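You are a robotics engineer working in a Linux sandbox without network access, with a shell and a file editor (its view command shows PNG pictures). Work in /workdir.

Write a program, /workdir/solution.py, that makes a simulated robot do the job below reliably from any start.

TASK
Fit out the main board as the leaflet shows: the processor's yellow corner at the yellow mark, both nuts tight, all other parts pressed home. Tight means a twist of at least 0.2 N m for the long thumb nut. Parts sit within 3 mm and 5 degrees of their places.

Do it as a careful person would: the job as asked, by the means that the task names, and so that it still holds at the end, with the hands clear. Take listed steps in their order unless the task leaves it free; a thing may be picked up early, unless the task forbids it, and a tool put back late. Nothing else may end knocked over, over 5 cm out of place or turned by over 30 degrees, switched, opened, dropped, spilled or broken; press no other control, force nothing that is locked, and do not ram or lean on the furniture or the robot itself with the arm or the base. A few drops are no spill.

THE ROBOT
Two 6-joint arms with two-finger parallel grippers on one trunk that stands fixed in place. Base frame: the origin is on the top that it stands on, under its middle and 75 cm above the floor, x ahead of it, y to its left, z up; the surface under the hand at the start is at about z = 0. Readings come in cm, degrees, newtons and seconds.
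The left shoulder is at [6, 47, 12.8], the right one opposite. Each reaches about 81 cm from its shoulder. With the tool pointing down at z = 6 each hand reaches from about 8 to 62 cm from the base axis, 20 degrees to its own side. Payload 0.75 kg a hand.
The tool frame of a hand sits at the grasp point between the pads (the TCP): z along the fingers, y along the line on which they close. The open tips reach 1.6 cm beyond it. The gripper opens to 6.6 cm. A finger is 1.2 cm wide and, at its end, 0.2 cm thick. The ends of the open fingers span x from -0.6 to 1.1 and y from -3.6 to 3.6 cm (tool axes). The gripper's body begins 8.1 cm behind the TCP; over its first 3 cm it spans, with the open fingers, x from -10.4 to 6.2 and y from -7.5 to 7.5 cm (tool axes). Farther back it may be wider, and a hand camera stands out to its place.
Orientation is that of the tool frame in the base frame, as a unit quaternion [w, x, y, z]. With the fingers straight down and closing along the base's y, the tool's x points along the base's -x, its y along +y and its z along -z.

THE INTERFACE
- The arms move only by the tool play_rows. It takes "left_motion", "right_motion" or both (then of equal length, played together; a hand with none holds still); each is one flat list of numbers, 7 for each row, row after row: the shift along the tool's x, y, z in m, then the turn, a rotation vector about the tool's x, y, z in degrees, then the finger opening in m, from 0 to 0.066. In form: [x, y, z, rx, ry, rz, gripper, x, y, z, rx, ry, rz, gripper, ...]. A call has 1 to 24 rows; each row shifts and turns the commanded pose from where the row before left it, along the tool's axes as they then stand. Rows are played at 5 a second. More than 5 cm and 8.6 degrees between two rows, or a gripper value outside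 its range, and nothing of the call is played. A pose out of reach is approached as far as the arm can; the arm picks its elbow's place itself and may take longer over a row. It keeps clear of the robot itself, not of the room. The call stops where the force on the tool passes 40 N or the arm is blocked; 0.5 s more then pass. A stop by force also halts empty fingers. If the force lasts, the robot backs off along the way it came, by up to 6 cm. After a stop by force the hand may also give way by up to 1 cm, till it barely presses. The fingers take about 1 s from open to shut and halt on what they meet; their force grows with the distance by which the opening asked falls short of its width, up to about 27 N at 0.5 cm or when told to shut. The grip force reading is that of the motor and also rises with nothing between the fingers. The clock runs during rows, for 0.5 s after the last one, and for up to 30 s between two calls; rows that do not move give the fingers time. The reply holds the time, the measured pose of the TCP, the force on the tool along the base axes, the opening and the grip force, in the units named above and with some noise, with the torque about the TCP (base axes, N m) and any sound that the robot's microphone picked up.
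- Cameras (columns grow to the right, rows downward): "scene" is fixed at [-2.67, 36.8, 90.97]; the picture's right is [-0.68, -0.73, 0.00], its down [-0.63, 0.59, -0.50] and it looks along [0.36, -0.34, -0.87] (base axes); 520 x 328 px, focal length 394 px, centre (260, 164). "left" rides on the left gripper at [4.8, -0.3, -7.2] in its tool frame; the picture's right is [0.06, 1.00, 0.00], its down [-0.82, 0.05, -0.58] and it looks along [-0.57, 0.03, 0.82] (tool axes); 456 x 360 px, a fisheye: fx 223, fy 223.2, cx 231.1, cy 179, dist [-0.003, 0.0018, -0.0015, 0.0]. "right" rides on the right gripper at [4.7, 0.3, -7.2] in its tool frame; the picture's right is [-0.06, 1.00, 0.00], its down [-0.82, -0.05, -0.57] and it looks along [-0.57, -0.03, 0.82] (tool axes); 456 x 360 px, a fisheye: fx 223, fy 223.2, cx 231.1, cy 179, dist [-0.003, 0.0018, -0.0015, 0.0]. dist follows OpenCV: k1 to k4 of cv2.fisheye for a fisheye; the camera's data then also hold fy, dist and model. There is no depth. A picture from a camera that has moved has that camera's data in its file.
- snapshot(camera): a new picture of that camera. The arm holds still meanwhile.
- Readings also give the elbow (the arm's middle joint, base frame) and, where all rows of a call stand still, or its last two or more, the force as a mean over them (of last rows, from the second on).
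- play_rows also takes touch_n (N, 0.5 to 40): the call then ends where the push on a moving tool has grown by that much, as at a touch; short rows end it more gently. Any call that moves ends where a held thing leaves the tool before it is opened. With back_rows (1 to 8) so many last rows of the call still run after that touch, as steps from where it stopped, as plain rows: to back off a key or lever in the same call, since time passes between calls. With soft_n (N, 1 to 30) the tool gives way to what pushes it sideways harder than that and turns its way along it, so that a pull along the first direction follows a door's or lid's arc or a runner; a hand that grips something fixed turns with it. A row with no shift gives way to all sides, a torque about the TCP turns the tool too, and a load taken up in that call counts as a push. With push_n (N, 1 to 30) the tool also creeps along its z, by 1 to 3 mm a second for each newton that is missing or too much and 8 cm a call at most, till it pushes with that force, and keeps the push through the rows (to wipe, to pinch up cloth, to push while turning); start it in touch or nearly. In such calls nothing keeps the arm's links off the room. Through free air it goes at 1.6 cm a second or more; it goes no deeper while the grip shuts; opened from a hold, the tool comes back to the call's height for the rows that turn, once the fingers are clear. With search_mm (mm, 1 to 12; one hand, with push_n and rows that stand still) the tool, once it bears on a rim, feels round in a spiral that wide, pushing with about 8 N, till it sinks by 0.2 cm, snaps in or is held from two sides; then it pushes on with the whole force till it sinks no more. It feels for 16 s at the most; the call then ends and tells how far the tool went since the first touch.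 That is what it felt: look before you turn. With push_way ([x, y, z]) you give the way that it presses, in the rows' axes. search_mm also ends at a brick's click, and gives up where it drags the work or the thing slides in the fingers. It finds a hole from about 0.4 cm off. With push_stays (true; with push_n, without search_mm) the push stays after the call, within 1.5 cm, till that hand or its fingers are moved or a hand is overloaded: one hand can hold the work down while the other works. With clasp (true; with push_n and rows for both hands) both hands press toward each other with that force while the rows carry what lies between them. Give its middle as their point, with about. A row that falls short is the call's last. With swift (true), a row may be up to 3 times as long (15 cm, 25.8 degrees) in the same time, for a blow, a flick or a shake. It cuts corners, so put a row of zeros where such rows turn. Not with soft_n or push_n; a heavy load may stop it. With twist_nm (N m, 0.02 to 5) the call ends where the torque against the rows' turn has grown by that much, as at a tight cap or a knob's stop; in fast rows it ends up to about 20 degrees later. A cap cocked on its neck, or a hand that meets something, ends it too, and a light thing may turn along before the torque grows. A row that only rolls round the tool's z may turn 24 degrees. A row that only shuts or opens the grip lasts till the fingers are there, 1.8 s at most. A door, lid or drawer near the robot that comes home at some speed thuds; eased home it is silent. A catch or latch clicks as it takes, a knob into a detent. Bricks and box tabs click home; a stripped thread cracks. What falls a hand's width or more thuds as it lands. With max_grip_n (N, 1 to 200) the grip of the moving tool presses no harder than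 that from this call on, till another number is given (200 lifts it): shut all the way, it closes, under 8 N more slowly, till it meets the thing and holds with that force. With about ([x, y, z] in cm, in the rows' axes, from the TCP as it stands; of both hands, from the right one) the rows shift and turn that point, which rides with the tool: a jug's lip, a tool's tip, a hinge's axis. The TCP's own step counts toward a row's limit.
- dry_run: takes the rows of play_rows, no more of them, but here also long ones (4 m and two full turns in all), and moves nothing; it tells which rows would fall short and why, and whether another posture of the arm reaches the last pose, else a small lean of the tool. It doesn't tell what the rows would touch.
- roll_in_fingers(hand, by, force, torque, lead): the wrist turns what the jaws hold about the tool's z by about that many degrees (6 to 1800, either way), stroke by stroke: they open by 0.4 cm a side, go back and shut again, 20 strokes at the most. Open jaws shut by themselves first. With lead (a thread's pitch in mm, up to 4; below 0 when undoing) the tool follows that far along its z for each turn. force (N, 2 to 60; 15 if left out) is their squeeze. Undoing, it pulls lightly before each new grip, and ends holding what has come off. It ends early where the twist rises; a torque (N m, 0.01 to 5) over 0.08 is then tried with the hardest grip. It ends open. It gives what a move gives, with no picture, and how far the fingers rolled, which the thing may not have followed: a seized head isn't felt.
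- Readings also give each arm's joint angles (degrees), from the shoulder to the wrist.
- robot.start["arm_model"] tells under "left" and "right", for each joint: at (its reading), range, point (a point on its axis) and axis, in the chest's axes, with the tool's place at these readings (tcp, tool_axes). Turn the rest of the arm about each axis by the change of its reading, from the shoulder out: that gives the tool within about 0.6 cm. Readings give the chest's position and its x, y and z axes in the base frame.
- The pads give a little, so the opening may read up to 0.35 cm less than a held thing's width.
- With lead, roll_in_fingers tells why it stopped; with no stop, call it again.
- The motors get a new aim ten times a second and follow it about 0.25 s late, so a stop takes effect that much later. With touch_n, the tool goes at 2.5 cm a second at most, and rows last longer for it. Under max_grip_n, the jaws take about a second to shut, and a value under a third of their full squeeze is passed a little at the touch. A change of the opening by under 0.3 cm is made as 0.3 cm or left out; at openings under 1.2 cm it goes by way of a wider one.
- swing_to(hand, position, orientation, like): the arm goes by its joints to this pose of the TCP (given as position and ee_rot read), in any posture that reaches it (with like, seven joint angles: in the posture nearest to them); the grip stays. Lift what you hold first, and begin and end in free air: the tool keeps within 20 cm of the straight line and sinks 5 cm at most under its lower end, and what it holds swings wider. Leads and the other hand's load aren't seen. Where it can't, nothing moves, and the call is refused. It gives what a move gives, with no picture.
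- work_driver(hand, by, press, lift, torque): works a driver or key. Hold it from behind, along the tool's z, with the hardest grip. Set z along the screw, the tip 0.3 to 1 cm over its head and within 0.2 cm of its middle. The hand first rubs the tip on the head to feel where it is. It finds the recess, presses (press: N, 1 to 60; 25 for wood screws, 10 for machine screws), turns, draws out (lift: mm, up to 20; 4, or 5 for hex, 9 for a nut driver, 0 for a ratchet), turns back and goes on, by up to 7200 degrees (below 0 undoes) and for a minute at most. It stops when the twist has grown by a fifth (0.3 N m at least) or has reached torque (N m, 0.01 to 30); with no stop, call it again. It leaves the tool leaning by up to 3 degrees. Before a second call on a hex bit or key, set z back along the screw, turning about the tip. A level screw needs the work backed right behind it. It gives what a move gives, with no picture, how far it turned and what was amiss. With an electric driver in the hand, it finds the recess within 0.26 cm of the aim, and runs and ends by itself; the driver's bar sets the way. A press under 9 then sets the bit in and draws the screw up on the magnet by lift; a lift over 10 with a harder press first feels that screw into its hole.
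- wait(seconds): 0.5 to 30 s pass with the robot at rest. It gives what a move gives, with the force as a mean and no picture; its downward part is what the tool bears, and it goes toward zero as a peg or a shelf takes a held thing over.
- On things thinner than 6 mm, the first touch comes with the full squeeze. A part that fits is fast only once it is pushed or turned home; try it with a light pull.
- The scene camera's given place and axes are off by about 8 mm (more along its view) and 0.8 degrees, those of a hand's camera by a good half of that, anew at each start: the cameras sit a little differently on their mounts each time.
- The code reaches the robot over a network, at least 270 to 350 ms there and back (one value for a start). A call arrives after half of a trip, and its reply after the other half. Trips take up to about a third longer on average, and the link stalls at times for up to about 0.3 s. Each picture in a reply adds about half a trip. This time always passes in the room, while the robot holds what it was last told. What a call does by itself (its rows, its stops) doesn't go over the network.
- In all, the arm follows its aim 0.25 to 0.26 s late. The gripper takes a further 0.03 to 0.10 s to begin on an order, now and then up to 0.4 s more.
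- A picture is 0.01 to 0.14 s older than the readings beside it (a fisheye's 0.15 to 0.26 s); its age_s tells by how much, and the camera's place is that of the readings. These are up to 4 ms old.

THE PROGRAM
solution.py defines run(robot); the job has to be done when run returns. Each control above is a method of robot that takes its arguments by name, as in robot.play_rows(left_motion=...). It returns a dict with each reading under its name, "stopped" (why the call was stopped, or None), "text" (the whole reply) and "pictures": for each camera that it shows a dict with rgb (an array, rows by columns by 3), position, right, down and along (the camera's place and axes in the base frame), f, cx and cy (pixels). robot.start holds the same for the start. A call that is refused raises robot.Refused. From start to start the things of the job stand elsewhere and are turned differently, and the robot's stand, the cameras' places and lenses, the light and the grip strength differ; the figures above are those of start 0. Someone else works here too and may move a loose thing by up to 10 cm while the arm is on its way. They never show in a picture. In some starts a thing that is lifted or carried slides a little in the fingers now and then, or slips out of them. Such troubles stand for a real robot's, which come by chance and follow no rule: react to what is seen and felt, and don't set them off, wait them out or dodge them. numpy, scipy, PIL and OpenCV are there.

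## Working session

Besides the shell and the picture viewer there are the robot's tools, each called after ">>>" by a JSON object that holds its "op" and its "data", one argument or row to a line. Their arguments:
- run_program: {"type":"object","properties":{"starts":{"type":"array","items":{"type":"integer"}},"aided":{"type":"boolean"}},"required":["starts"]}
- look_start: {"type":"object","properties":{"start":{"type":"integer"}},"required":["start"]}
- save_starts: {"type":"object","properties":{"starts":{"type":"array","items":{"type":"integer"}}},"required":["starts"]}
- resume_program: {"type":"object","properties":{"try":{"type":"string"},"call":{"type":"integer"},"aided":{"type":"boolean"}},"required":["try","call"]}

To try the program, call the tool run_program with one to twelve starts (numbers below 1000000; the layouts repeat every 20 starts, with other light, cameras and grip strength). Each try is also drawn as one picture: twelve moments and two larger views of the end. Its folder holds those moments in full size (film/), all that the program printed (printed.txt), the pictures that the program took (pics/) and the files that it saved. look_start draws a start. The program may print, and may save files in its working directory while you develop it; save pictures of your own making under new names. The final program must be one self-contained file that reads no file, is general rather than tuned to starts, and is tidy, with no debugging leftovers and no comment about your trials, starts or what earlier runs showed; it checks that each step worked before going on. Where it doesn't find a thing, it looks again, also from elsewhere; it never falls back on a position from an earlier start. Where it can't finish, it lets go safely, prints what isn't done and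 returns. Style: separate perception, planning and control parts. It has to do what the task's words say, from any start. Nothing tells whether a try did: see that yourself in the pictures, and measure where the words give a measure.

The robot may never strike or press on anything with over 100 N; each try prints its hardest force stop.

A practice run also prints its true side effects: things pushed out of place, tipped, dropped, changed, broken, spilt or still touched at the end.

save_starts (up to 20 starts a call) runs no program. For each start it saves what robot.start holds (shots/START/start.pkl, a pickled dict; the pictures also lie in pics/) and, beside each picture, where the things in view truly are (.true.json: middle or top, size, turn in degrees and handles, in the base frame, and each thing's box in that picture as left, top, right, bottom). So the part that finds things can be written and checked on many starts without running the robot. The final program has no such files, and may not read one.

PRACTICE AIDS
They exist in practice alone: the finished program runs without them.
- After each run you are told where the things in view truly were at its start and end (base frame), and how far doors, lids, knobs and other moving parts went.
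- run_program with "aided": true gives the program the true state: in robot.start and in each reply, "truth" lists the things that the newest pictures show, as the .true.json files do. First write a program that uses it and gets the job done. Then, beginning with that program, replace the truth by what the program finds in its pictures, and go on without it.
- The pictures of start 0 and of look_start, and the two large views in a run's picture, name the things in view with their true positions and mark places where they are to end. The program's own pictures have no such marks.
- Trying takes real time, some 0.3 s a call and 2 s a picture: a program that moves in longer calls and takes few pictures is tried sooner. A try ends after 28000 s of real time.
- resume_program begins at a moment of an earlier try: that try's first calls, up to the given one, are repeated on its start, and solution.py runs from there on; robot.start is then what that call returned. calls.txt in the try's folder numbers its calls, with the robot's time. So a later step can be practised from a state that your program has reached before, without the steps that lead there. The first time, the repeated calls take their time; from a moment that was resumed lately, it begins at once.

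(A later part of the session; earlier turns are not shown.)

```bash
cd /workdir; cat src/c_kinematics.py src/d_camera.py
```

```text
# ======================================================================================
# The arms' kinematics
# ======================================================================================

MOVING_JOINTS = [0, 1, 3, 4, 5, 6]
DOWN = np.diag([-1.0, 1.0, -1.0])


def about(axis, angles):
    """Rotation matrices about coordinate axis 0, 1 or 2, for an array of angles."""
    R = np.zeros(np.shape(angles) + (3, 3))
    i, j = (axis + 1) % 3, (axis + 2) % 3
    R[..., axis, axis] = 1
    R[..., i, i] = R[..., j, j] = np.cos(angles)
    R[..., j, i] = np.sin(angles)
    R[..., i, j] = -np.sin(angles)
    return R


class Chain:
    """One arm as its motors read it, in the base frame. All methods take arrays of postures or poses."""

    FLANGE = turn(Y, 90)
    OUTPOSTS = np.array([(0, 0, 1.5), (0, -4, -2), (0, 4, -2), (0, -7, -9), (0, 7, -9), (6, 0, -8.5), (-11, 0, -11), (0, 0, -14), (0, 0, -20)])

    def __init__(self, model, chest):
        at, ranges, points, axes = (np.array(model[k], float)[MOVING_JOINTS] for k in ("at", "range", "point", "axis"))
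        hand = np.sign(axes[0, 2])
        self.signs = np.array([hand, 1, 1, hand, 1, hand])
        self.low, self.high = np.radians(ranges.T)
        self.shoulder = points[1] + chest
        upper = points[2] - points[1]
        self.upper = np.linalg.norm(upper)
        self.rake = np.arctan2(upper @ np.cross(axes[1], Z), upper[2]) - np.radians(at[1])
        self.fore = np.linalg.norm(points[4] - points[2])
        self.hand = np.linalg.norm(model["tcp"] - points[4])

    def links(self, q):
        """Elbow, wrist, the forearm's and the wrist's axes and the tool's pose."""
        q = np.moveaxis(np.asarray(q, float), -1, 0)
        waist = about(2, q[0])
        elbow = self.shoulder + self.upper * (waist @ about(1, q[1] + self.rake))[..., 2]
        forearm = waist @ about(1, q[1] + q[2] - np.pi / 2) @ about(0, q[3])
        wrist = elbow + self.fore * forearm[..., 0]
        M = np.zeros(q.shape[1:] + (4, 4))
        M[..., :3, :3] = forearm @ about(1, q[4]) @ about(0, q[5]) @ self.FLANGE
        M[..., :3, 3], M[..., 3, 3] = wrist + self.hand * M[..., :3, 2], 1
        return elbow, wrist, waist, forearm, M

    def forward(self, q):
        return self.links(q)[-1]

    def inverse(self, M):
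        """The posture with the elbow up and the wrist bent down; out of reach the elbow is NaN."""
        w = M[..., :3, 3] - self.hand * M[..., :3, 2] - self.shoulder
        out, span = np.hypot(w[..., 0], w[..., 1]), np.linalg.norm(w, axis=-1)
        with np.errstate(invalid="ignore"):
            raised = np.arccos((self.upper ** 2 + span ** 2 - self.fore ** 2) / (2 * self.upper * span))
            bend = np.arccos((span ** 2 - self.upper ** 2 - self.fore ** 2) / (2 * self.upper * self.fore))
        q0 = np.arctan2(w[..., 1], w[..., 0])
        q1 = np.arctan2(out, w[..., 2]) - raised - self.rake
        q2 = bend + self.rake
        R = np.swapaxes(about(2, q0) @ about(1, q1 + q2 - np.pi / 2), -1, -2) @ M[..., :3, :3] @ self.FLANGE.T
        q3, q5 = np.arctan2(R[..., 1, 0], -R[..., 2, 0]), np.arctan2(R[..., 0, 1], R[..., 0, 2])
        return np.stack([q0, q1, q2, q3, np.arccos(np.clip(R[..., 0, 0], -1, 1)), q5], -1)

    def margin(self, q):
        """About how many degrees a posture keeps from the joints' ends, a stretched elbow, a straight wrist and the arm itself."""
        low = np.maximum(self.low, np.radians([-77, -90, 26, -100, 12, -180]))
        high = np.minimum(self.high, np.radians([77, 90, 170, 100, 180, 180]))
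        margin = np.array(np.degrees(np.nan_to_num(np.minimum(q - low, high - q), nan=-1.0).min(-1)))
        folded = (margin > 0) & (q[..., 2] > np.radians(125))
        elbow, _, _, _, M = self.links(q[folded])
        points = self.OUTPOSTS @ np.swapaxes(M[:, :3, :3], 1, 2) + M[:, None, :3, 3] - self.shoulder
        upper = (elbow - self.shoulder)[:, None] / self.upper
        along = (points * upper).sum(-1, keepdims=True).clip(0, self.upper)
        gaps = np.minimum(np.linalg.norm(points - along * upper, axis=-1) - 7.5, np.linalg.norm(points + 11 * Z, axis=-1) - 14.5)
        margin[folded] = np.minimum(margin[folded], 3 * gaps.min(1, initial=99))
        return margin

    def load(self, q):
        """Roughly the torques that the arm's own weight puts on its joints, in N m."""
        elbow, wrist, waist, forearm, M = self.links(q)
        hand = M[..., :3, 3] - 11 * M[..., :3, 2] - 0.8 * M[..., :3, 0]
        masses = [(1, 0.8, (self.shoulder + elbow) / 2), (2, 0.75, (elbow + wrist) / 2), (5, 0.8, hand)]
        joints = [(self.shoulder, waist[..., 2]), (self.shoulder, waist[..., 1]), (elbow, waist[..., 1]),
                  (wrist, forearm[..., 0]), (wrist, forearm[..., 1]), (wrist, M[..., :3, 2])]
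        return np.stack([sum((np.cross(centre - point, -0.098 * mass * Z) * axis).sum(-1)
                             for last, mass, centre in masses if last >= j)
                         for j, (point, axis) in enumerate(joints)], -1)
# ======================================================================================
# Perception: pictures, and fitting models to their edges
# ======================================================================================

OPPONENT = np.array([[0.33, 0.34, 0.33], [1.0, -1.0, 0.0], [0.5, 0.5, -1.0]])


class Lens:
    """A fisheye lens."""

    def __init__(self, picture):
        self.f = np.array([picture["f"], picture["fy"]])
        self.c = np.array([picture["cx"], picture["cy"]])
        self.k = np.r_[np.array(picture["dist"])[::-1], 1.0]
        self.height, self.width = picture["rgb"].shape[:2]
        pixels = np.dstack(np.meshgrid(np.arange(self.width), np.arange(self.height)))
        self.grid = self.rays(pixels)
        self.usable = np.linalg.norm(pixels - self.c, axis=-1) < 0.49 * self.width

    def project(self, points):
        r = np.hypot(points[..., 0], points[..., 1]) + 1e-12
        theta = np.arctan2(r, points[..., 2])
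        return points[..., :2] * (theta * np.polyval(self.k, theta ** 2) / r)[..., None] * self.f + self.c

    def rays(self, pixels):
        xy = (np.asarray(pixels, float) - self.c) / self.f
        d = np.linalg.norm(xy, axis=-1) + 1e-12
        theta = d
        for _ in range(3):
            theta = d / np.polyval(self.k, theta ** 2)
        return np.concatenate([xy * (np.sin(theta) / d)[..., None], np.cos(theta)[..., None]], -1)


@dataclass
class View:
    """A picture with its lens, the camera's pose and the pixels that show the room rather than the hand."""
    rgb: np.ndarray
    lens: Lens
    pose: np.ndarray
    free: np.ndarray
    located: bool = False
    gain: np.ndarray = field(default_factory=lambda: np.ones(3, np.float32))

    def project(self, points):
        return self.lens.project((np.asarray(points) - self.pose[:3, 3]) @ self.pose[:3, :3])

    def rays(self, pixels):
        return self.lens.rays(pixels) @ self.pose[:3, :3].T

    def shows(self, pixels):
        u, v = np.moveaxis(np.round(pixels).astype(int), -1, 0)
        inside = (u >= 0) & (u < self.lens.width) & (v >= 0) & (v < self.lens.height)
        return inside & self.free[v * inside, u * inside]

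    def sample(self, pixels, image=None):
        pixels = pixels.astype(np.float32)
        image = self.rgb if image is None else image
        return self.gain * cv2.remap(image, pixels[..., 0], pixels[..., 1], cv2.INTER_LINEAR, borderMode=cv2.BORDER_REPLICATE)


def shaded(hits):
    """The colour to expect where rays hit: faces that look up are the brightest."""
    return hits.colour * (0.5 + 0.5 * hits.normal[:, 2:3])


@dataclass
class Edges:
    """Visible edge points of a solid in one view: their indices, and the change of colour to expect across them."""
    index: np.ndarray
    contrast: np.ndarray


def edge_frames(view, solid, M, index):
    """World points, their pixels and the edges' unit normals in the picture."""
    points = apply(M, solid.points[index])
    pixels = view.project(points)
    along = unit(view.project(points + 0.01 * solid.tangents[index] @ M[:3, :3].T) - pixels)
    return points, pixels, along[:, ::-1] * [-1, 1]


def visible_edges(view, solid, M, others):
    eye = view.pose[:3, 3]
    sight = unit(apply(inv(M), eye) - solid.points)
    facing = (np.einsum("nfk,nk->nf", solid.flanks, sight) > 0).sum(1)
    across = np.abs((solid.tangents * sight).sum(1)) < 0.95
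    index = np.flatnonzero(np.where(solid.smooth, facing == 1, facing > 0) & across)
    index = index[view.shows(view.project(apply(M, solid.points[index])))]
    points, pixels, normals = edge_frames(view, solid, M, index)
    hits = cast([(solid, M)] + others, eye, view.rays(np.vstack([pixels - 0.7 * normals, pixels + 0.7 * normals])))
    n, distance = len(index), np.linalg.norm(points - eye, axis=1)
    depth, own = hits.depth.reshape(2, n), hits.body.reshape(2, n) == 0
    slack = np.where(solid.smooth[index], 0.05, 0.025) * distance
    seen = (own & (np.abs(depth - distance) < slack)).any(0) & (depth > distance - slack).all(0)
    colours = shaded(hits) @ OPPONENT.T
    contrast = colours[n:] - colours[:n]
    seen &= np.linalg.norm(contrast, axis=1) > 10
    return Edges(index[seen], contrast[seen])


def measure_edges(view, solid, M, edges, reach):
    """Looks up to reach pixels across each edge point for the expected change of colour.

    Returns the points, how their offsets change with their world positions, the offsets found and their weights."""
    points, pixels, normals = edge_frames(view, solid, M, edges.index)
    if not len(points):
        return points, points, np.zeros(0), np.zeros(0)
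    steps = np.arange(-reach - 1.5, reach + 1.51, 0.5)
    lines = pixels[:, None] + steps[:, None] * normals[:, None]
    along = normals[:, None, ::-1] * [-1, 1]
    strip = sum(view.sample(lines + s * along) for s in (-1, 0, 1)) / 3
    level = np.einsum("nsc,nc->ns", strip, unit(edges.contrast) @ OPPONENT)
    rise = level[:, 3:] + level[:, 2:-1] - level[:, 1:-2] - level[:, :-3]
    rise = (rise[:, 1:] + rise[:, :-1]) / 4
    free = view.shows(lines)
    before, middle, after = rise[:, :-2], rise[:, 1:-1], rise[:, 2:]
    expected = np.linalg.norm(edges.contrast, axis=1)
    strength = np.minimum(middle / (0.4 * expected[:, None] + 4), 1 + middle / 1e3)
    peaks = np.where((middle >= before) & (middle > after) & free[:, :-6] & free[:, 6:], strength, 0)
    best = (peaks * np.exp(-0.7 * (steps[3:-3] / reach) ** 2)).argmax(1)
    rows = np.arange(len(best))
    a, b, c = before[rows, best], middle[rows, best], after[rows, best]
    offsets = steps[3:-3][best] + 0.25 * np.clip((a - c) / np.minimum(a - 2 * b + c, -1e-6), -1, 1)
    weights = np.where(peaks[rows, best] > 0.2, peaks[rows, best], 0) * np.minimum(b / 25, 1)
    gradient = np.stack([((view.project(points + 0.01 * e) - pixels) * normals).sum(1) / 0.01 for e in (X, Y, Z)], 1)
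    return points, gradient, offsets, weights


def robust_step(J, offsets, weights, scale, information, error):
    """Gauss-Newton step that mostly ignores offsets beyond scale, drawn toward error by the given information.

    Returns the step and the information that the offsets hold."""
    step = np.zeros(J.shape[1])
    for s in (3 * scale, 2 * scale, scale, scale):
        w = weights / (1 + ((offsets - J @ step) / s) ** 2) ** 2 / max(scale, 0.7) ** 2
        H = J.T @ (J * w[:, None])
        step = np.linalg.solve(H + information, J.T @ (w * offsets) + information @ error)
    return step, H


def spread(cm, degrees):
    """Information matrix of a pose that is known to so many cm and degrees."""
    return np.diag(1 / np.r_[np.broadcast_to(cm, 3), np.radians(np.broadcast_to(degrees, 3))] ** 2)


@dataclass
class Fit:
    """A fitted pose, its information matrix and the share of the model's edge points that the pictures bear out."""
    pose: np.ndarray
    information: np.ndarray
    support: float
    count: int


def fit_pose(views, solid, M, others, information, reaches=(6, 4, 3, 2, 2), prior=None):
    """Refines the pose M of a solid, which stands among the other bodies, from its edges in the views."""
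    prior = M if prior is None else prior
    drawn, H, support, count = None, np.zeros((6, 6)), 0.0, 0
    for reach in reaches:
        if drawn is None or angle(inv(drawn) @ M) > 3 or np.linalg.norm(drawn[:3, 3] - M[:3, 3]) > 0.3:
            drawn, edges = M, [visible_edges(view, solid, M, others) for view in views]
        found = [measure_edges(view, solid, M, e, reach) for view, e in zip(views, edges)]
        points, gradient, offsets, weights = (np.concatenate(column) for column in zip(*found))
        J = np.hstack([gradient, np.cross(points - M[:3, 3], gradient)])
        step, H = robust_step(J, offsets, weights, 0.35 * reach, information, difference(prior, M))
        M, count = nudge(M, step), len(offsets)
        support = (np.minimum(2 * weights, 1) * (np.abs(offsets - J @ step) < 1)).sum() / max(count, 10)
    return Fit(M, H, support, count)
```

```bash
cd /workdir; cat src/e_calibration.py src/f_scene.py
```

```text
# ======================================================================================
# Perception: where the hands and their cameras truly are
# ======================================================================================

SIDES = ("left", "right")


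class Calibration:
    """Maps motor readings to true poses in the kit's frame, and learns that map from pictures.

    Its numbers are the base's place, then for each arm the joints' offsets, their give under load and
    the error of the camera's mount."""

    ARM = np.r_[np.radians([1.0, 0.8, 0.8, 2, 2, 2]), np.radians([0.001, 0.06, 0.12, 0.5, 0.5, 0.01]),
                [0.4] * 3, np.radians([0.5] * 3)]
    SIGMA = np.r_[3, 3, 0.1, np.radians([0.05, 0.05, 3]), ARM, ARM]
    UNMODELLED = np.linalg.inv(spread(0.04, 0.12))

    def __init__(self, chains, mounts):
        self.chains, self.mounts = chains, mounts
        self.stand = np.eye(4)
        self.x = np.zeros(len(self.SIGMA))
        self.covariance = np.diag(self.SIGMA ** 2)
        self.records = []

    def _terms(self, side, x):
        x = self.x if x is None else x
        own = x[6:].reshape(2, -1)[SIDES.index(side)]
        return nudge(self.stand, x[:6]), own[:6], own[6:12], own[12:]

    def base(self):
        return self._terms(SIDES[0], None)[0]

    def tool(self, side, q, x=None):
        base, offsets, give, _ = self._terms(side, x)
        chain = self.chains[side]
        return base @ chain.forward(q + offsets + give * chain.load(q))

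    def mount(self, side, x=None):
        return nudge(self.mounts[side], self._terms(side, x)[3])

    def camera(self, side, q, x=None):
        return self.tool(side, q, x) @ self.mount(side, x)

    def posture(self, side, M):
        """The readings at which the tool truly is at M."""
        base, offsets, give, _ = self._terms(side, None)
        chain = self.chains[side]
        q = chain.inverse(inv(base) @ M) - offsets
        return q - give * chain.load(q)

    def _slopes(self, predict):
        """Poses predicted from the present numbers, and how they change with each number."""
        now = predict(self.x)
        slopes = np.zeros(now.shape[:-2] + (6, len(self.x)))
        for k, step in enumerate(np.diag(self.SIGMA) * 1e-3):
            moved = predict(self.x + step)
            W = moved[..., :3, :3] @ np.swapaxes(now[..., :3, :3], -1, -2)
            slopes[..., :3, k] = (moved[..., :3, 3] - now[..., :3, 3]) / step[k]
            slopes[..., 3:, k] = W[..., [2, 0, 1], [1, 2, 0]] / step[k]
        return now, slopes

    def doubt(self, side, q):
        """Covariance of the camera's predicted pose."""
        J = self._slopes(lambda x: self.camera(side, q, x))[1]
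        return J @ self.covariance @ J.T + self.UNMODELLED

    def learn(self, side, q, M, information):
        """Takes in a camera pose seen at readings q, or with q None a camera's pose on its tool."""
        floor = self.UNMODELLED if q is not None else np.linalg.inv(spread(0.02, 0.1))
        self.records.append((side, q, M, np.linalg.solve(np.eye(6) + information @ floor, information)))
        groups = [[r for r in self.records if r[0] == s and (r[1] is None) == fixed] for s in SIDES for fixed in (0, 1)]
        groups = [g for g in groups if g]

        def predict(x):
            return np.concatenate([np.tile(self.mount(g[0][0], x), (len(g), 1, 1)) if g[0][1] is None
                                   else self.camera(g[0][0], np.array([r[1] for r in g]), x) for g in groups])

        for _ in range(2):
            H, b = np.diag(self.SIGMA ** -2), -self.x / self.SIGMA ** 2
            for (_, _, seen, W), predicted, J in zip(sum(groups, []), *self._slopes(predict)):
                error = difference(seen, predicted)
                if seen is not M:
                    W = W / (1 + error @ W @ error / 15)
                H, b = H + J.T @ W @ J, b + J.T @ W @ error
            self.covariance = np.linalg.inv(H)
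            self.x = self.x + self.covariance @ b


def plan_view(view, centre, half, cell, height):
    """The picture as seen from above on a level plane, and where it is valid; rows run along x."""
    ticks = np.arange(-half, half + cell / 2, cell)
    points = np.dstack(np.meshgrid(ticks + centre[0], ticks + centre[1], [height], indexing="ij"))
    pixels = view.project(points)
    return view.sample(pixels), view.shows(pixels), points


def find_kit(view):
    """Rough pose of the kit in the frame of the view's pose, by matching the board's look from above."""
    cell = 0.4
    image, valid, points = plan_view(view, view.pose[:2, 3], 44, cell, BOARD_TOP)
    red = np.log(image[..., 0] + 20)
    valid = valid.astype(np.float32)
    local = cv2.GaussianBlur(red * valid, (0, 0), 12) / (cv2.GaussianBlur(valid, (0, 0), 12) + 1e-3)
    red = np.clip(red - local, -0.5, 0.5) * valid
    ticks = np.arange(-45, 46) * cell
    eye = np.array([0, 0, 500.0])
    floor = np.dstack(np.meshgrid(ticks, ticks, [BOARD_TOP], indexing="ij")).reshape(-1, 3)
    look = np.log(cast([(KIT, np.eye(4))] + GROUND, eye, unit(floor - eye)).colour[:, 0] + 20).reshape(91, 91)
    near = ((np.abs(floor[:, 0]) < 12) & (np.abs(floor[:, 1]) < 15)).reshape(91, 91)
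    look = ((look - cv2.GaussianBlur(look, (0, 0), 12)) * near).astype(np.float32)
    found = []
    for yaw in range(0, 360, 3):
        turned = cv2.warpAffine(look, cv2.getRotationMatrix2D((45, 45), yaw, 1), (91, 91))
        _, score, _, (j, i) = cv2.minMaxLoc(cv2.matchTemplate(red, turned, cv2.TM_CCORR))
        found.append((score, yaw, points[i + 45, j + 45] * [1, 1, 0]))
    _, yaw, place = max(found, key=lambda f: f[0])
    return [pose(turn(Z, yaw + flip), place) for flip in (0, 180)]


def best_shifts(view, solid, M, edges, radius, count):
    """The shifts in the picture, up to radius pixels, at which the model's edges match best."""
    keep = np.linspace(0, len(edges.index) - 1, min(len(edges.index), 500)).astype(int)
    _, pixels, normals = edge_frames(view, solid, M, edges.index[keep])
    stride = max(1.0, radius / 12)
    smooth = cv2.GaussianBlur(view.rgb, (0, 0), 0.8 * stride)
    shifts = np.dstack(np.meshgrid(*[np.arange(-12, 13) * stride] * 2)).reshape(-1, 2)
    shifts = shifts[np.linalg.norm(shifts, axis=1) <= radius]
    places = pixels[:, None] + shifts
    change = view.sample(places + stride * normals[:, None], smooth) - view.sample(places - stride * normals[:, None], smooth)
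    rise = np.einsum("nsc,nc->ns", change, unit(edges.contrast[keep]) @ OPPONENT)
    score = (np.tanh(rise / (0.5 * np.linalg.norm(edges.contrast[keep], axis=1))[:, None]) * view.shows(places)).sum(0)
    best = []
    for _ in range(count):
        best.append(shifts[score.argmax()])
        score[np.linalg.norm(shifts - best[-1], axis=1) < 3 * stride] = -1e9
    return best


def locate_camera(view, solid, covariance, others):
    """Fits the camera's pose to the edges of a solid at the origin, starting from the view's pose and its covariance."""
    guess, eye = view.pose, np.eye(4)
    lever = np.eye(6)
    lever[:3, 3:] = np.cross(guess[:3, 3], np.eye(3)).T
    information = np.linalg.inv(lever @ covariance @ lever.T)
    blur = view.lens.f[0] * np.sqrt(np.trace(covariance[:3, :3]) / guess[2, 3] ** 2 + np.trace(covariance[3:, 3:]))
    starts, reaches = [eye], (4, 2.5, 2)
    if blur > 5:
        edges = visible_edges(view, solid, eye, others)
        if len(edges.index) < 50:
            return Fit(guess, np.zeros((6, 6)), 0.0, 0)
        middle = view.project(solid.points[edges.index].mean(0))
        starts = [shift(guess[:3, 3]) @ pose(between(view.rays(middle), view.rays(middle + s))) @ shift(-guess[:3, 3])
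                  for s in best_shifts(view, solid, eye, edges, min(2.5 * blur, 45), 2)]
        reaches = (14, 10, 10, 7, 7, 5, 4, 3, 2, 2) if blur > 12 else (7, 5, 4, 3, 2, 2)
    best = None
    for start in starts:
        fit = fit_pose([view], solid, start, others, information, reaches, prior=eye)
        if best is None or fit.support > best.support:
            best = fit
        if best.support > 0.6:
            break
    back = np.linalg.inv(lever)
    return Fit(inv(best.pose) @ guess, lever.T @ best.information @ lever, best.support, best.count)


def read_pose(reply, side):
    w, x, y, z = reply[side + "_ee_rot"]
    return pose(Rotation.from_quat([x, y, z, w]).as_matrix(), reply[side + "_position"])


def read_camera(picture):
    axes = np.c_[picture["right"], picture["down"], picture["along"]]
    return pose(Rotation.from_matrix(axes).as_matrix(), picture["position"])


class Eyes:
    """Turns the hands' pictures into views with true poses and even colours, and keeps the calibration up to date."""

    def __init__(self, start, chains):
        pictures = start["pictures"]
        self.lenses = {side: Lens(pictures[side]) for side in SIDES}
        mounts = {side: inv(read_pose(start, side)) @ read_camera(pictures[side]) for side in SIDES}
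        self.calibration = Calibration(chains, mounts)
        self.gains = {side: np.ones(3) for side in SIDES}
        self.trims = {side: np.eye(4) for side in SIDES}

    def readings(self, side, picture):
        return self.calibration.chains[side].inverse(read_camera(picture) @ inv(self.calibration.mounts[side]))

    def see_fingers(self, side, picture, opening):
        """Learns from the sight of the empty fingers how the camera sits on the hand."""
        lens = self.lenses[side]
        view = View(np.array(picture["rgb"], np.uint8), lens, self.calibration.mount(side), lens.usable)
        fit = locate_camera(view, Solid(finger_pieces(opening, FINGER[:2]), 0.1), np.linalg.inv(spread(0.3, 0.5)), [])
        if fit.support > 0.45:
            self.calibration.learn(side, None, fit.pose, fit.information)

    def raw_view(self, side, picture, opening):
        lens, mount = self.lenses[side], self.calibration.mount(side)
        coarse = lens.grid[::2, ::2]
        hits = cast([(Solid(finger_pieces(opening), 100), np.eye(4))], mount[:3, 3], coarse.reshape(-1, 3) @ mount[:3, :3].T)
        fingers = cv2.resize((hits.body == 0).reshape(coarse.shape[:2]).astype(np.uint8), (lens.width, lens.height))
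        free = lens.usable & (cv2.dilate(fingers, np.ones((7, 7))) == 0)
        return View(np.array(picture["rgb"], np.uint8), lens, self.calibration.camera(side, self.readings(side, picture)), free)

    def find_stand(self, side, picture, opening):
        """Looks for the kit with nothing known of its place; tells whether it was found."""
        calibration, found = self.calibration, []
        calibration.stand = np.eye(4)
        for kit in find_kit(self.raw_view(side, picture, opening)):
            calibration.stand = inv(kit)
            view = self.raw_view(side, picture, opening)
            found.append((locate_camera(view, KIT, calibration.doubt(side, self.readings(side, picture)), GROUND), inv(kit)))
        fit, calibration.stand = max(found, key=lambda f: f[0].support)
        return fit.support > 0.5 and fit.count > 300

    def develop(self, side, picture, opening, bodies, learn=True):
        """The view that a picture gives; bodies are the parts that may hide the kit."""
        calibration, q = self.calibration, self.readings(side, picture)
        view = self.raw_view(side, picture, opening)
        fit = locate_camera(view, KIT, calibration.doubt(side, q), bodies + GROUND)
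        view.located = fit.support > 0.45 and fit.count > 150
        if view.located:
            if learn:
                calibration.learn(side, q, fit.pose, fit.information)
            model, W = calibration.camera(side, q), np.linalg.inv(calibration.doubt(side, q))
            view.pose = nudge(model, np.linalg.solve(W + fit.information, fit.information @ difference(fit.pose, model)))
        self.trims[side] = view.pose @ inv(calibration.camera(side, q))
        self.balance(side, view, bodies)
        return view

    def balance(self, side, view, bodies):
        """Scales the picture's colours so that mat, table and board have their known ones."""
        rays, seen = view.lens.grid[::7, ::7][view.free[::7, ::7]], view.rgb[::7, ::7][view.free[::7, ::7]]
        rays = rays @ view.pose[:3, :3].T
        hits = cast([(KIT, np.eye(4))] + bodies + GROUND, view.pose[:3, 3], rays)
        places = view.pose[:3, 3] + rays * hits.depth[:, None]
        usable = (hits.normal[:, 2] > 0.9) & (np.abs(places[:, :2] - [-6, 0]) < [24, 37]).all(1) & (seen.max(1) < 253)
        for surfaces in ([MAT], [MAT, TABLE, LAMINATE]):
            chosen = usable & (hits.colour[:, None] == np.array(surfaces)).all(2).any(1)
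            if chosen.sum() > 120:
                self.gains[side] = np.median(hits.colour[chosen] / (seen[chosen] + 0.5), axis=0)
                break
        view.gain = self.gains[side].astype(np.float32)

    def tool(self, side, q):
        return self.trims[side] @ self.calibration.tool(side, q)

    def posture(self, side, M):
        return self.calibration.posture(side, inv(self.trims[side]) @ M)
# ======================================================================================
# Perception: what stands where
# ======================================================================================

CELL, CORNER, CELLS = 0.1, np.array([-36.0, -56.0]), (740, 1120)


def cell_of(points):
    index = ((points[..., :2] - CORNER) / CELL + 0.5).astype(np.int32)
    return np.clip(index[..., 0], 0, CELLS[0] - 1), np.clip(index[..., 1], 0, CELLS[1] - 1)


def raise_heights(heights, solid, M):
    """Draws the top of a solid into a map of heights."""
    for piece in solid.pieces:
        corners, normals = apply(M, piece.corners), piece.normals @ M[:3, :3].T
        (i0, j0), (i1, j1) = cell_of(corners.min(0)), cell_of(corners.max(0))
        x, y = CORNER[0] + CELL * np.arange(i0, i1 + 1)[:, None], CORNER[1] + CELL * np.arange(j0, j1 + 1)
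        top, bottom = np.full((len(x), len(y)), corners[:, 2].max()), np.full((len(x), len(y)), -1e3)
        for normal, offset in zip(normals, piece.offsets + normals @ M[:3, 3] + 0.01):
            z = (offset - normal[0] * x - normal[1] * y) / (normal[2] if abs(normal[2]) > 1e-5 else 1e-5)
            top, bottom = (top, np.maximum(bottom, z)) if normal[2] < -1e-5 else (np.minimum(top, z), bottom)
        window = heights[i0:i1 + 1, j0:j1 + 1]
        window[:] = np.where(top >= bottom, np.maximum(window, top), window)
    return heights


class Tints:
    """Pixels as brightness and two hues, ready to be compared with colours."""

    def __init__(self, rgb):
        self.level, self.a, self.b = np.moveaxis(rgb @ OPPONENT.T.astype(np.float32), -1, 0)
        clipped = np.maximum(rgb.max(-1) - 225, 0)
        self.weight = (2.5 + 0.01 * self.level + 0.075 * np.hypot(self.a, self.b) + 0.1 * clipped) ** -2

    def unlike(self, colour, darkest=0.4):
        """Squared error of each pixel against a colour, in any light from darkest on and with some sheen."""
        level, a, b = np.moveaxis(np.asarray(colour, np.float32) @ OPPONENT.T.astype(np.float32), -1, 0)
        light = (level * self.level / 400 + (a * self.a + b * self.b) * self.weight) / (level ** 2 / 400 + (a * a + b * b) * self.weight)
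        light = np.clip(light, darkest, 1.2)
        sheen = self.level - light * level
        return (sheen / np.where(sheen > 0, 22, 10)) ** 2 + ((self.a - light * a) ** 2 + (self.b - light * b) ** 2) * self.weight


@dataclass(eq=False)
class Part:
    """A part: where it is, if known, the views taken since it last moved, and the step that it has been seated for."""
    kind: Kind
    pose: np.ndarray = None
    views: list = field(default_factory=list)
    sure: bool = False
    step: str = None

    def middle(self):
        return apply(self.pose, self.kind.middle())


class Scene:
    """The parts, and the heights of everything else that a hand could meet."""

    def __init__(self):
        self.parts = [Part(kind) for _, kind, _ in STEPS]
        self.floor = raise_heights(np.zeros(CELLS, np.float32), KIT, np.eye(4))
        self.open_ground = cv2.dilate((self.floor[::5, ::5] > 0).astype(np.uint8), np.ones((21, 21))) > 0
        self.blanket = 7.0
        self.clutter = self.clutter_heights()

    def bodies(self, without=None):
        return [(part.kind.solid, part.pose) for part in self.parts if part.pose is not None and part is not without]

    def clutter_heights(self):
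        """Wherever a wide patch of ground is not known to be open, something steep is taken to stand."""
        closed = cv2.morphologyEx((~self.open_ground).astype(np.uint8), cv2.MORPH_OPEN, np.ones((19, 19)))
        inward = cv2.distanceTransform(closed, cv2.DIST_L2, 5) * 5 * CELL
        return cv2.resize(np.minimum(1.8 * inward, 26), CELLS[::-1])

    def map_ground(self, views, base):
        """Marks as open the ground where the views show bare table; the robot's base stands at the given pose."""
        x, y = (CORNER[k] + CELL * np.arange(2, CELLS[k], 5) for k in (0, 1))
        ground = np.dstack(np.meshgrid(x, y, [0.0], indexing="ij"))
        votes = np.zeros(ground.shape[:2])
        for view in views:
            pixels = view.project(ground)
            near = np.linalg.norm(ground - view.pose[:3, 3], axis=-1) < 2.6 * view.pose[2, 3]
            bare = view.shows(pixels) & near & (Tints(view.sample(pixels)).unlike(TABLE, 0.55) < 9)
            votes += cv2.morphologyEx(bare.astype(np.uint8), cv2.MORPH_OPEN, np.ones((3, 3)))
        mat = cv2.dilate((self.floor[2::5, 2::5] > 0).astype(np.uint8), np.ones((5, 5))) > 0
        patches = cv2.connectedComponents(((votes > 0) | mat).astype(np.uint8), connectivity=4)[1]
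        self.open_ground = patches == patches[mat][0]
        self.blanket, self.clutter = 0.0, raise_heights(self.clutter_heights(), STANDS, base)

    def heights(self, without=None):
        heights = self.floor.copy()
        for solid, M in self.bodies(without):
            raise_heights(heights, solid, M)
        return heights
```

```bash
cd /workdir; cat src/g_finding.py src/h_tracking.py
```

```text
# ======================================================================================
# Perception: finding the parts
# ======================================================================================

SQUARE_TURNS = Rotation.create_group("O").as_matrix()


def sphere_points(count):
    z = 1 - (2 * np.arange(count) + 1) / count
    a = np.arange(count) * np.pi * (3 - np.sqrt(5))
    return np.c_[np.sqrt(1 - z * z) * np.cos(a), np.sqrt(1 - z * z) * np.sin(a), z]


def facing(direction):
    """Two unit vectors across a direction."""
    right = unit(np.cross(direction, X if abs(direction[2]) > 0.9 else Z))
    return right, np.cross(direction, right)


def square(centre, axes, half, count):
    ticks = np.linspace(-half, half, count)
    return centre + ticks[:, None, None] * axes[0] + ticks[None, :, None] * axes[1]


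class Looks:
    """How a kind of part looks from all sides: points of its skin about its middle, their colours, and the area."""

    WAYS = sphere_points(160)

    def __init__(self, kind):
        solid, middle = kind.solid, kind.middle()
        self.palette = np.unique([piece.colour for piece in solid.pieces], axis=0)
        self.radius = np.linalg.norm(solid.corners - middle, axis=1).max()
        points, colours, areas = [], [], []
        for way in self.WAYS:
            eye = middle + 30 * way
            rays = unit(square(middle, facing(way), self.radius, 56).reshape(-1, 3) - eye)
            hits = cast([(solid, np.eye(4))], eye, rays)
            on = np.flatnonzero(hits.body == 0)
            areas.append(len(on) * (2 * self.radius / 55) ** 2)
            on = on[(np.arange(110) * 0.618034 % 1 * len(on)).astype(int)]
            points.append(eye + rays[on] * hits.depth[on, None] - middle)
            colours.append(np.abs(hits.colour[on, None] - self.palette).sum(2).argmin(1))
        self.points, self.colours, self.areas = np.array(points, np.float32), np.array(colours), np.array(areas)
        self.outline = np.vstack([solid.corners, solid.points[::max(1, len(solid.points) // 60)]]) - middle


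looks_of = functools.cache(Looks)


def all_rests(kind):
    return (np.array(kind.rests)[:, None] @ kind.symmetries()).reshape(-1, 4, 4)[:, :3, :3]


def evidence(view, points, colours, bodies, slack):
    """For a grid of points: how much each colour explains the picture better than what is known to lie behind, from -1 to 1.

    Also tells which points are in sight, counting those up to slack behind a known body."""
    eye, pixels = view.pose[:3, 3], view.project(points)
    tints, (n, m) = Tints(view.sample(pixels)), points.shape[:2]
    hits = cast(bodies, eye, unit(points - eye).reshape(-1, 3))
    behind = np.pad(hits.colour.reshape(n, m, 3).astype(np.float32), ((1, 1), (1, 1), (0, 0)), "edge")
    usual = [tints.unlike(behind[i:i + n, j:j + m]) for i, j in ((1, 1), (0, 0), (0, 2), (2, 0), (2, 2))]
    printed = np.where((behind[1:-1, 1:-1] == LAMINATE).all(-1), tints.unlike(WHITE, 0.45), 99)
    usual = np.minimum(np.min(usual + [printed], axis=0), 10)
    seen = view.shows(pixels) & (hits.depth.reshape(n, m) > np.linalg.norm(points - eye, axis=-1) - slack)
    errors = [np.minimum(tints.unlike(colour, 0.28), tints.unlike(np.minimum(1.15 * np.array(colour) + 55, 250), 0.85) + 1.5)
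              for colour in colours]
    return (usual - np.minimum(errors, 11)) / 10 * seen, seen


class Chart:
    """Where, seen from above, the telltale colours of some kinds stand out in a set of views."""

    STEP = 4

    def __init__(self, scene, views, kinds):
        x, y = (CORNER[k] + CELL * np.arange(CELLS[k]) for k in (0, 1))
        inner = np.s_[np.searchsorted(x, -31):np.searchsorted(x, 25):self.STEP, np.searchsorted(y, -45):np.searchsorted(y, 45):self.STEP]
        ground = cv2.morphologyEx(scene.floor, cv2.MORPH_OPEN, np.ones((31, 31)))
        self.points = np.dstack([*np.meshgrid(x[inner[0]], y[inner[1]], indexing="ij"), ground[inner] + 0.9])
        bodies, total, weight = [(KIT, np.eye(4))] + scene.bodies() + GROUND, 0, 0.3
        for view in views:
            maps, seen = evidence(view, self.points, [kind.tell for kind in kinds], bodies, 0.5)
            offset = view.pose[:3, 3] - self.points
            near = 400 * offset[..., 2] ** 2 / np.linalg.norm(offset, axis=-1) ** 4 * seen
            total, weight = total + np.maximum(maps, -0.3) * near, weight + near
        clear = cv2.dilate(scene.clutter[inner], np.ones((7, 7))) < 0.5
        self.layers = dict(zip(kinds, (total / weight * clear).astype(np.float32)))

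    def places(self, kind, bodies, count):
        """The likeliest places for a kind, leaving out what the bodies account for."""
        layer, radius = self.layers[kind].copy(), looks_of(kind).radius
        for solid, M in bodies:
            gap = solid.clearance(apply(inv(M), self.points.reshape(-1, 3))).reshape(layer.shape)
            layer[gap < 0.7] = 0
        size = np.sqrt(looks_of(kind).areas.mean()) / (self.STEP * CELL)
        score = cv2.GaussianBlur(layer, (0, 0), 0.35 * size) - 0.6 * np.maximum(cv2.GaussianBlur(layer, (0, 0), size), 0)
        while count and score.max() > 0:
            place, count = self.points[np.unravel_index(score.argmax(), score.shape)], count - 1
            score[np.linalg.norm(self.points - place, axis=-1) < 0.6 + 0.7 * radius] = -1
            yield place


def best_views(views, place, count):
    """The nearest views of a place, from different sides as far as may be."""
    left = [view for view in views if view.shows(view.project(place + np.vstack([np.eye(3), -np.eye(3)]))).sum() > 3]
    chosen = []

    def worth(view):
        offset = view.pose[:3, 3] - place
        apart = min([np.linalg.norm(unit(offset) - unit(other.pose[:3, 3] - place)) for other in chosen] + [0.6])
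        return (0.4 + apart) / np.linalg.norm(offset) ** 1.5

    while left and len(chosen) < count:
        chosen.append(left.pop(int(np.argmax([worth(view) for view in left]))))
    return chosen


class Patches:
    """The evidence for a kind's colours round one place in several views, for scoring many poses at once."""

    SIZE = 72

    def __init__(self, kind, place, views, bodies):
        self.looks, self.place, self.patches = looks_of(kind), place, []
        self.half = 1.4 * self.looks.radius + 1.0
        for view in views:
            eye = view.pose[:3, 3]
            axes = facing(unit(place - eye))
            maps, seen = evidence(view, square(place, axes, self.half, self.SIZE), self.looks.palette, bodies, self.looks.radius)
            self.patches.append((eye, np.c_[axes[0], axes[1], unit(place - eye)], maps.astype(np.float32), seen))
        self.weights = unit([1 / np.linalg.norm(place - eye) for eye, *_ in self.patches]) ** 2

    def score(self, R, middles):
        """The area that the pictures bear out, for arrays of rotations and middles; and the area in sight."""
        looks, found, shown = self.looks, 0, 0
        for weight, (eye, axes, maps, seen) in zip(self.weights, self.patches):
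            way = (np.einsum("ni,nij->nj", eye - middles, R) @ looks.WAYS.T).argmax(1)
            local = looks.points[way] @ (np.swapaxes(R, 1, 2) @ axes).astype(np.float32) + ((middles - eye) @ axes)[:, None]
            scale = np.linalg.norm(self.place - eye) * (self.SIZE - 1) / (2 * self.half) / local[..., 2]
            i, j = (np.clip(local[..., k] * scale + self.SIZE / 2, 0, self.SIZE - 1).astype(np.int32) for k in (0, 1))
            found = found + weight * looks.areas[way] * maps[looks.colours[way], i, j].mean(1)
            shown = shown + weight * looks.areas[way] * seen[i, j].mean(1)
        return found, shown


def distinct(kind, R, order, count, degrees):
    """The first few of the ordered rotations that differ from each other, however the part is turned about."""
    chosen, free = [], np.ones(len(R), bool)
    while free[order].any() and len(chosen) < count:
        chosen.append(order[free[order].argmax()])
        for S in kind.symmetries():
            free &= np.einsum("nij,ij->n", R, R[chosen[-1]] @ S[:3, :3]) < 1 + 2 * np.cos(np.radians(degrees))
    return chosen


def rough_poses(kind, patches, heights, rng):
    """A few different poses near the patches' place that explain the colours best."""
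    looks = patches.looks

    def judge(R, middles, settle):
        outline = looks.outline @ np.swapaxes(R, 1, 2) + middles[:, None]
        afloat = (outline[..., 2] - heights[cell_of(outline)]).min(1)
        middles[:, 2] -= afloat * settle
        afloat = afloat * (1 - settle)
        return patches.score(R, middles)[0] - looks.areas.mean() * np.maximum(0.15 * (afloat - 0.1), -0.5 * (afloat + 0.1)).clip(0)

    count = 2400
    upright = np.vstack([SQUARE_TURNS[rng.integers(0, 24, count // 4)], rng.choice(all_rests(kind), 3 * count // 4)])
    R = about(2, rng.uniform(0, 2 * np.pi, count)) @ upright
    R[::2] = Rotation.from_rotvec(rng.normal(0, 0.3, (count // 2, 3))).as_matrix() @ R[::2]
    middles = patches.place + rng.normal(0, 0.12 * looks.radius + 0.1, (count, 3))
    scores = judge(R, middles, np.ones(count))
    for keep, size in ((24, 1.0), (24, 0.8), (16, 0.6), (16, 0.45), (10, 0.35), (10, 0.25), (6, 0.18), (6, 0.12)):
        chosen, tries = distinct(kind, R, np.argsort(-scores), keep, 25), 700 // keep
        R, middles = np.repeat(R[chosen], tries, 0), np.repeat(middles[chosen], tries, 0)
        change = rng.normal(0, size, (len(R), 6)) * (rng.random((len(R), 6)) < 0.6) * (np.arange(len(R)) % tries > 0)[:, None]
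        R = Rotation.from_rotvec(0.2 * change[:, 3:]).as_matrix() @ R
        middles = middles + (0.1 * looks.radius + 0.1) * change[:, :3]
        scores = judge(R, middles, (np.arange(len(R)) % 2).astype(float))
    chosen = [k for k in distinct(kind, R, np.argsort(-scores), 6, 25) if scores[k] > 0.7 * scores.max() > 0]
    return [pose(R[k], middles[k] - R[k] @ kind.middle()) for k in chosen]


@dataclass
class Sighting:
    """A pose that a part may have, and how well colours and edges bear it out, each up to 1."""
    kind: Kind
    pose: np.ndarray
    colour: float
    edges: float
    resting: bool = False

    def merit(self):
        return self.edges + 0.7 * min(self.colour, 0.6) + 0.3 * self.colour + 0.05 * self.resting

    def trust(self):
        """Like merit, but for telling the part from other things of its colour."""
        return self.edges + min(self.colour, 0.25)

    def sure(self):
        return self.trust() > 0.72 and self.colour > 0.1


def settled(kind, M, heights):
    """The nearest pose in which the part rests on the level ground under it, and the information that resting gives."""
    up, ups = M[2, :3], all_rests(kind)[:, 2]
    free = [Z]
    if kind.rolls():
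        ups[:, :2] = np.linalg.norm(ups[:, :2], axis=1, keepdims=True) * unit(up[:2])
        free += [unit(M[:3, 2] * [1, 1, 0])] if abs(up[2]) < 0.9 else []
    R, middle = between(M[:3, :3] @ ups[(ups @ up).argmax()], Z) @ M[:3, :3], apply(M, kind.middle())
    outline = looks_of(kind).outline @ R.T + middle
    middle[2] += np.median(heights[cell_of(outline)]) - outline[:, 2].min()
    information = spread([0.3, 0.3, 0.03], 0.7)
    information[3:, 3:] *= np.eye(3) - 0.995 * np.transpose(free) @ free
    return pose(R, middle - R @ kind.middle()), information


def refine(kind, M, views, bodies, patches=None, reaches=(5, 4, 3, 2, 2), information=None):
    """Fits a part's pose to its edges and judges the result."""
    fit = fit_pose(views, kind.solid, M, bodies, spread(0.3, 8) if information is None else information, reaches)
    middle = apply(fit.pose, kind.middle())
    found, shown = (patches or Patches(kind, middle, views, bodies)).score(fit.pose[None, :3, :3], middle[None])
    return Sighting(kind, fit.pose, found[0] / (shown[0] + 0.1 * looks_of(kind).areas.mean()), fit.support, information is not None)


def best_of(kind, poses, views, bodies, heights, patches=None):
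    """The best sighting that some rough poses lead to, left free or made to rest."""
    found = [Sighting(kind, M, 0, 0) for M in poses]
    for keep, reaches in ((3, (5, 4, 3, 2, 2)), (1, (4, 3, 2, 2))):
        starts = [start for s in found for start in ((s.pose, None), settled(kind, s.pose, heights))]
        found = sorted((refine(kind, M, views, bodies, patches, reaches, W) for M, W in starts), key=Sighting.merit)[-keep:]
    return found[0] if found else None


def sight(kind, place, views, bodies, heights, rng):
    """The best sighting of a kind of part near a place, or None."""
    views = best_views(views, place, 5)
    if not views:
        return None
    patches = Patches(kind, place, views, bodies)
    packed = [shift(p) @ pose(turn(Z, a)) for p in kind.packed if np.linalg.norm(p + kind.middle() - place) < 0.1
              for a in range(0, 360 // min(kind.turns, 4), 90 if kind is PROCESSOR else 180)]
    return best_of(kind, packed or rough_poses(kind, patches, heights, rng), views, bodies, heights, patches)


def overlaps(sighting, bodies):
    inner = 0.8 * (sighting.kind.solid.points - sighting.kind.middle()) + sighting.kind.middle()
    return any((solid.clearance(apply(inv(M) @ sighting.pose, inner)) < 0).mean() > 0.15 for solid, M in bodies)


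def find_parts(scene, views, rng):
    """Places every part whose pose is not known and that the views show; big ones first, as they hide others."""
    missing = sorted((part for part in scene.parts if part.pose is None), key=lambda part: -looks_of(part.kind).areas.mean())
    chart = Chart(scene, views, list({part.kind: None for part in missing}))
    for part in missing:
        known, best = scene.bodies(), None
        heights = cv2.erode(scene.heights(), np.ones((3, 3)))
        for place in itertools.chain([p + part.kind.middle() for p in part.kind.packed], chart.places(part.kind, known, 5)):
            found = sight(part.kind, place, views, [(KIT, np.eye(4))] + known + GROUND, heights, rng)
            if found and not overlaps(found, known) and (best is None or found.trust() > best.trust()):
                best = found
            if best and best.sure():
                break
        if best and best.trust() > 0.55 and best.colour > 0.05:
            part.pose, part.views, part.sure = best.pose, best_views(views, apply(best.pose, part.kind.middle()), 4), best.sure()
            part.sighting = best
# ======================================================================================
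# Perception: keeping track of a part, on the table and in the hand
# ======================================================================================


def surroundings(scene, part):
    return [(KIT, np.eye(4))] + scene.bodies(part) + GROUND


def confirm(scene, part, view):
    """Refines a resting part's pose with one more view; tells whether the view shows it where it was."""
    kind, bodies, heights = part.kind, surroundings(scene, part), cv2.erode(scene.heights(part), np.ones((3, 3)))
    alone = refine(kind, part.pose, [view], bodies, reaches=(6, 4, 3, 2), information=spread(0.1, 2.5))
    if alone.trust() < 0.55 or alone.colour < 0.05:
        return False
    views = best_views(part.views, part.middle(), 3) + [view]
    found = best_of(kind, [alone.pose], views, bodies, heights)
    part.pose, part.views, part.sure = found.pose, views, found.sure()
    return True


class Hold:
    """A part in a hand, and how well its pose between the fingers is known."""

    PADS = TIP - 0.5 * Z
    FRESH = np.linalg.inv(spread([0.07, 0.03, 0.07], [1.0, 2.5, 1.0]))
    SLIPPED = np.linalg.inv(spread([0.35, 0.04, 0.35], [1.5, 12, 1.5]))

    def __init__(self, side, part, planned, tool):
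        """The pads square the part up as they close; what else the tool is off by stays."""
        off = difference(inv(part.pose @ planned.poses[0] @ shift(self.PADS)) @ tool @ shift(self.PADS), np.eye(4))
        kept = shift(self.PADS) @ nudge(np.eye(4), off * [1, 0, 1, 0, 1, 0]) @ shift(-self.PADS)
        self.side, self.part = side, part
        self.grasp = Grasps(planned.poses @ kept, planned.widths, planned.costs)
        self.covariance = self.FRESH + self.rolling(10)

    def rolling(self, degrees):
        axis = np.r_[0, 0, 0, self.grasp.poses[0, 2, :3]]
        return np.outer(axis, axis) * np.radians(degrees) ** 2 * self.part.kind.rolls()

    def carried(self, tool):
        return tool @ inv(self.grasp.poses[0])

    def tool_for(self, site):
        return site @ self.grasp.poses[0]

    def update(self, scene, view, tool):
        """Takes in a view from the holding hand; tells whether it shows the part."""
        kind, M, bodies = self.part.kind, self.carried(tool), surroundings(scene, self.part)
        R, lever = tool[:3, :3], M[:3, 3] - apply(tool, self.PADS)
        spin = np.block([[R, np.cross(lever, R.T).T * -1], [np.zeros((3, 3)), R]])
        loose = self.SLIPPED + self.rolling(25)
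        starts = [np.zeros(6)]
        if kind.rolls() and kind.turns < 12:
            starts += [np.r_[0, 0, 0, a * self.grasp.poses[0, 2, :3]] for a in np.radians([-30, -15, 15, 30, 45])]
        slides = [np.r_[x, 0, z, 0, a, 0] for x, z in ((0, 0), (0, 0.5), (0.4, 0.2), (-0.4, 0.2), (0, -0.4)) for a in (-0.25, 0, 0.25)]
        best = None
        for group in (starts, slides):
            for start in group:
                fit = fit_pose([view], kind.solid, nudge(M, spin @ start), bodies, np.linalg.inv(spin @ loose @ spin.T),
                               (8, 6, 4, 3, 2, 2, 2))
                if best is None or fit.support > best.support + (0.05 if group is slides else 0):
                    best = fit
            if best.support > 0.55:
                break
        self.fit = best
        if best.support < 0.3:
            return False
        sight = np.r_[unit(self.PADS - CAMERA_PLACE), 0, 0, 0]
        unmodelled = np.linalg.inv(spread(0.015, 0.8)) + np.outer(sight, sight) * 0.1 ** 2
        H = spin.T @ best.information @ spin
        H, change = np.linalg.solve(np.eye(6) + H @ unmodelled, H), np.linalg.solve(spin, difference(best.pose, M))
        prior = self.covariance + 0.1 * self.FRESH
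        if change @ np.linalg.solve(np.eye(6) + H @ prior, H) @ change > 12:
            prior = loose
        self.covariance = np.linalg.inv(np.linalg.inv(prior) + H)
        self.change = self.covariance @ H @ change
        self.part.pose = nudge(M, spin @ self.covariance @ H @ change)
        self.grasp.poses = (inv(self.part.pose) @ tool)[None]
        return True
```

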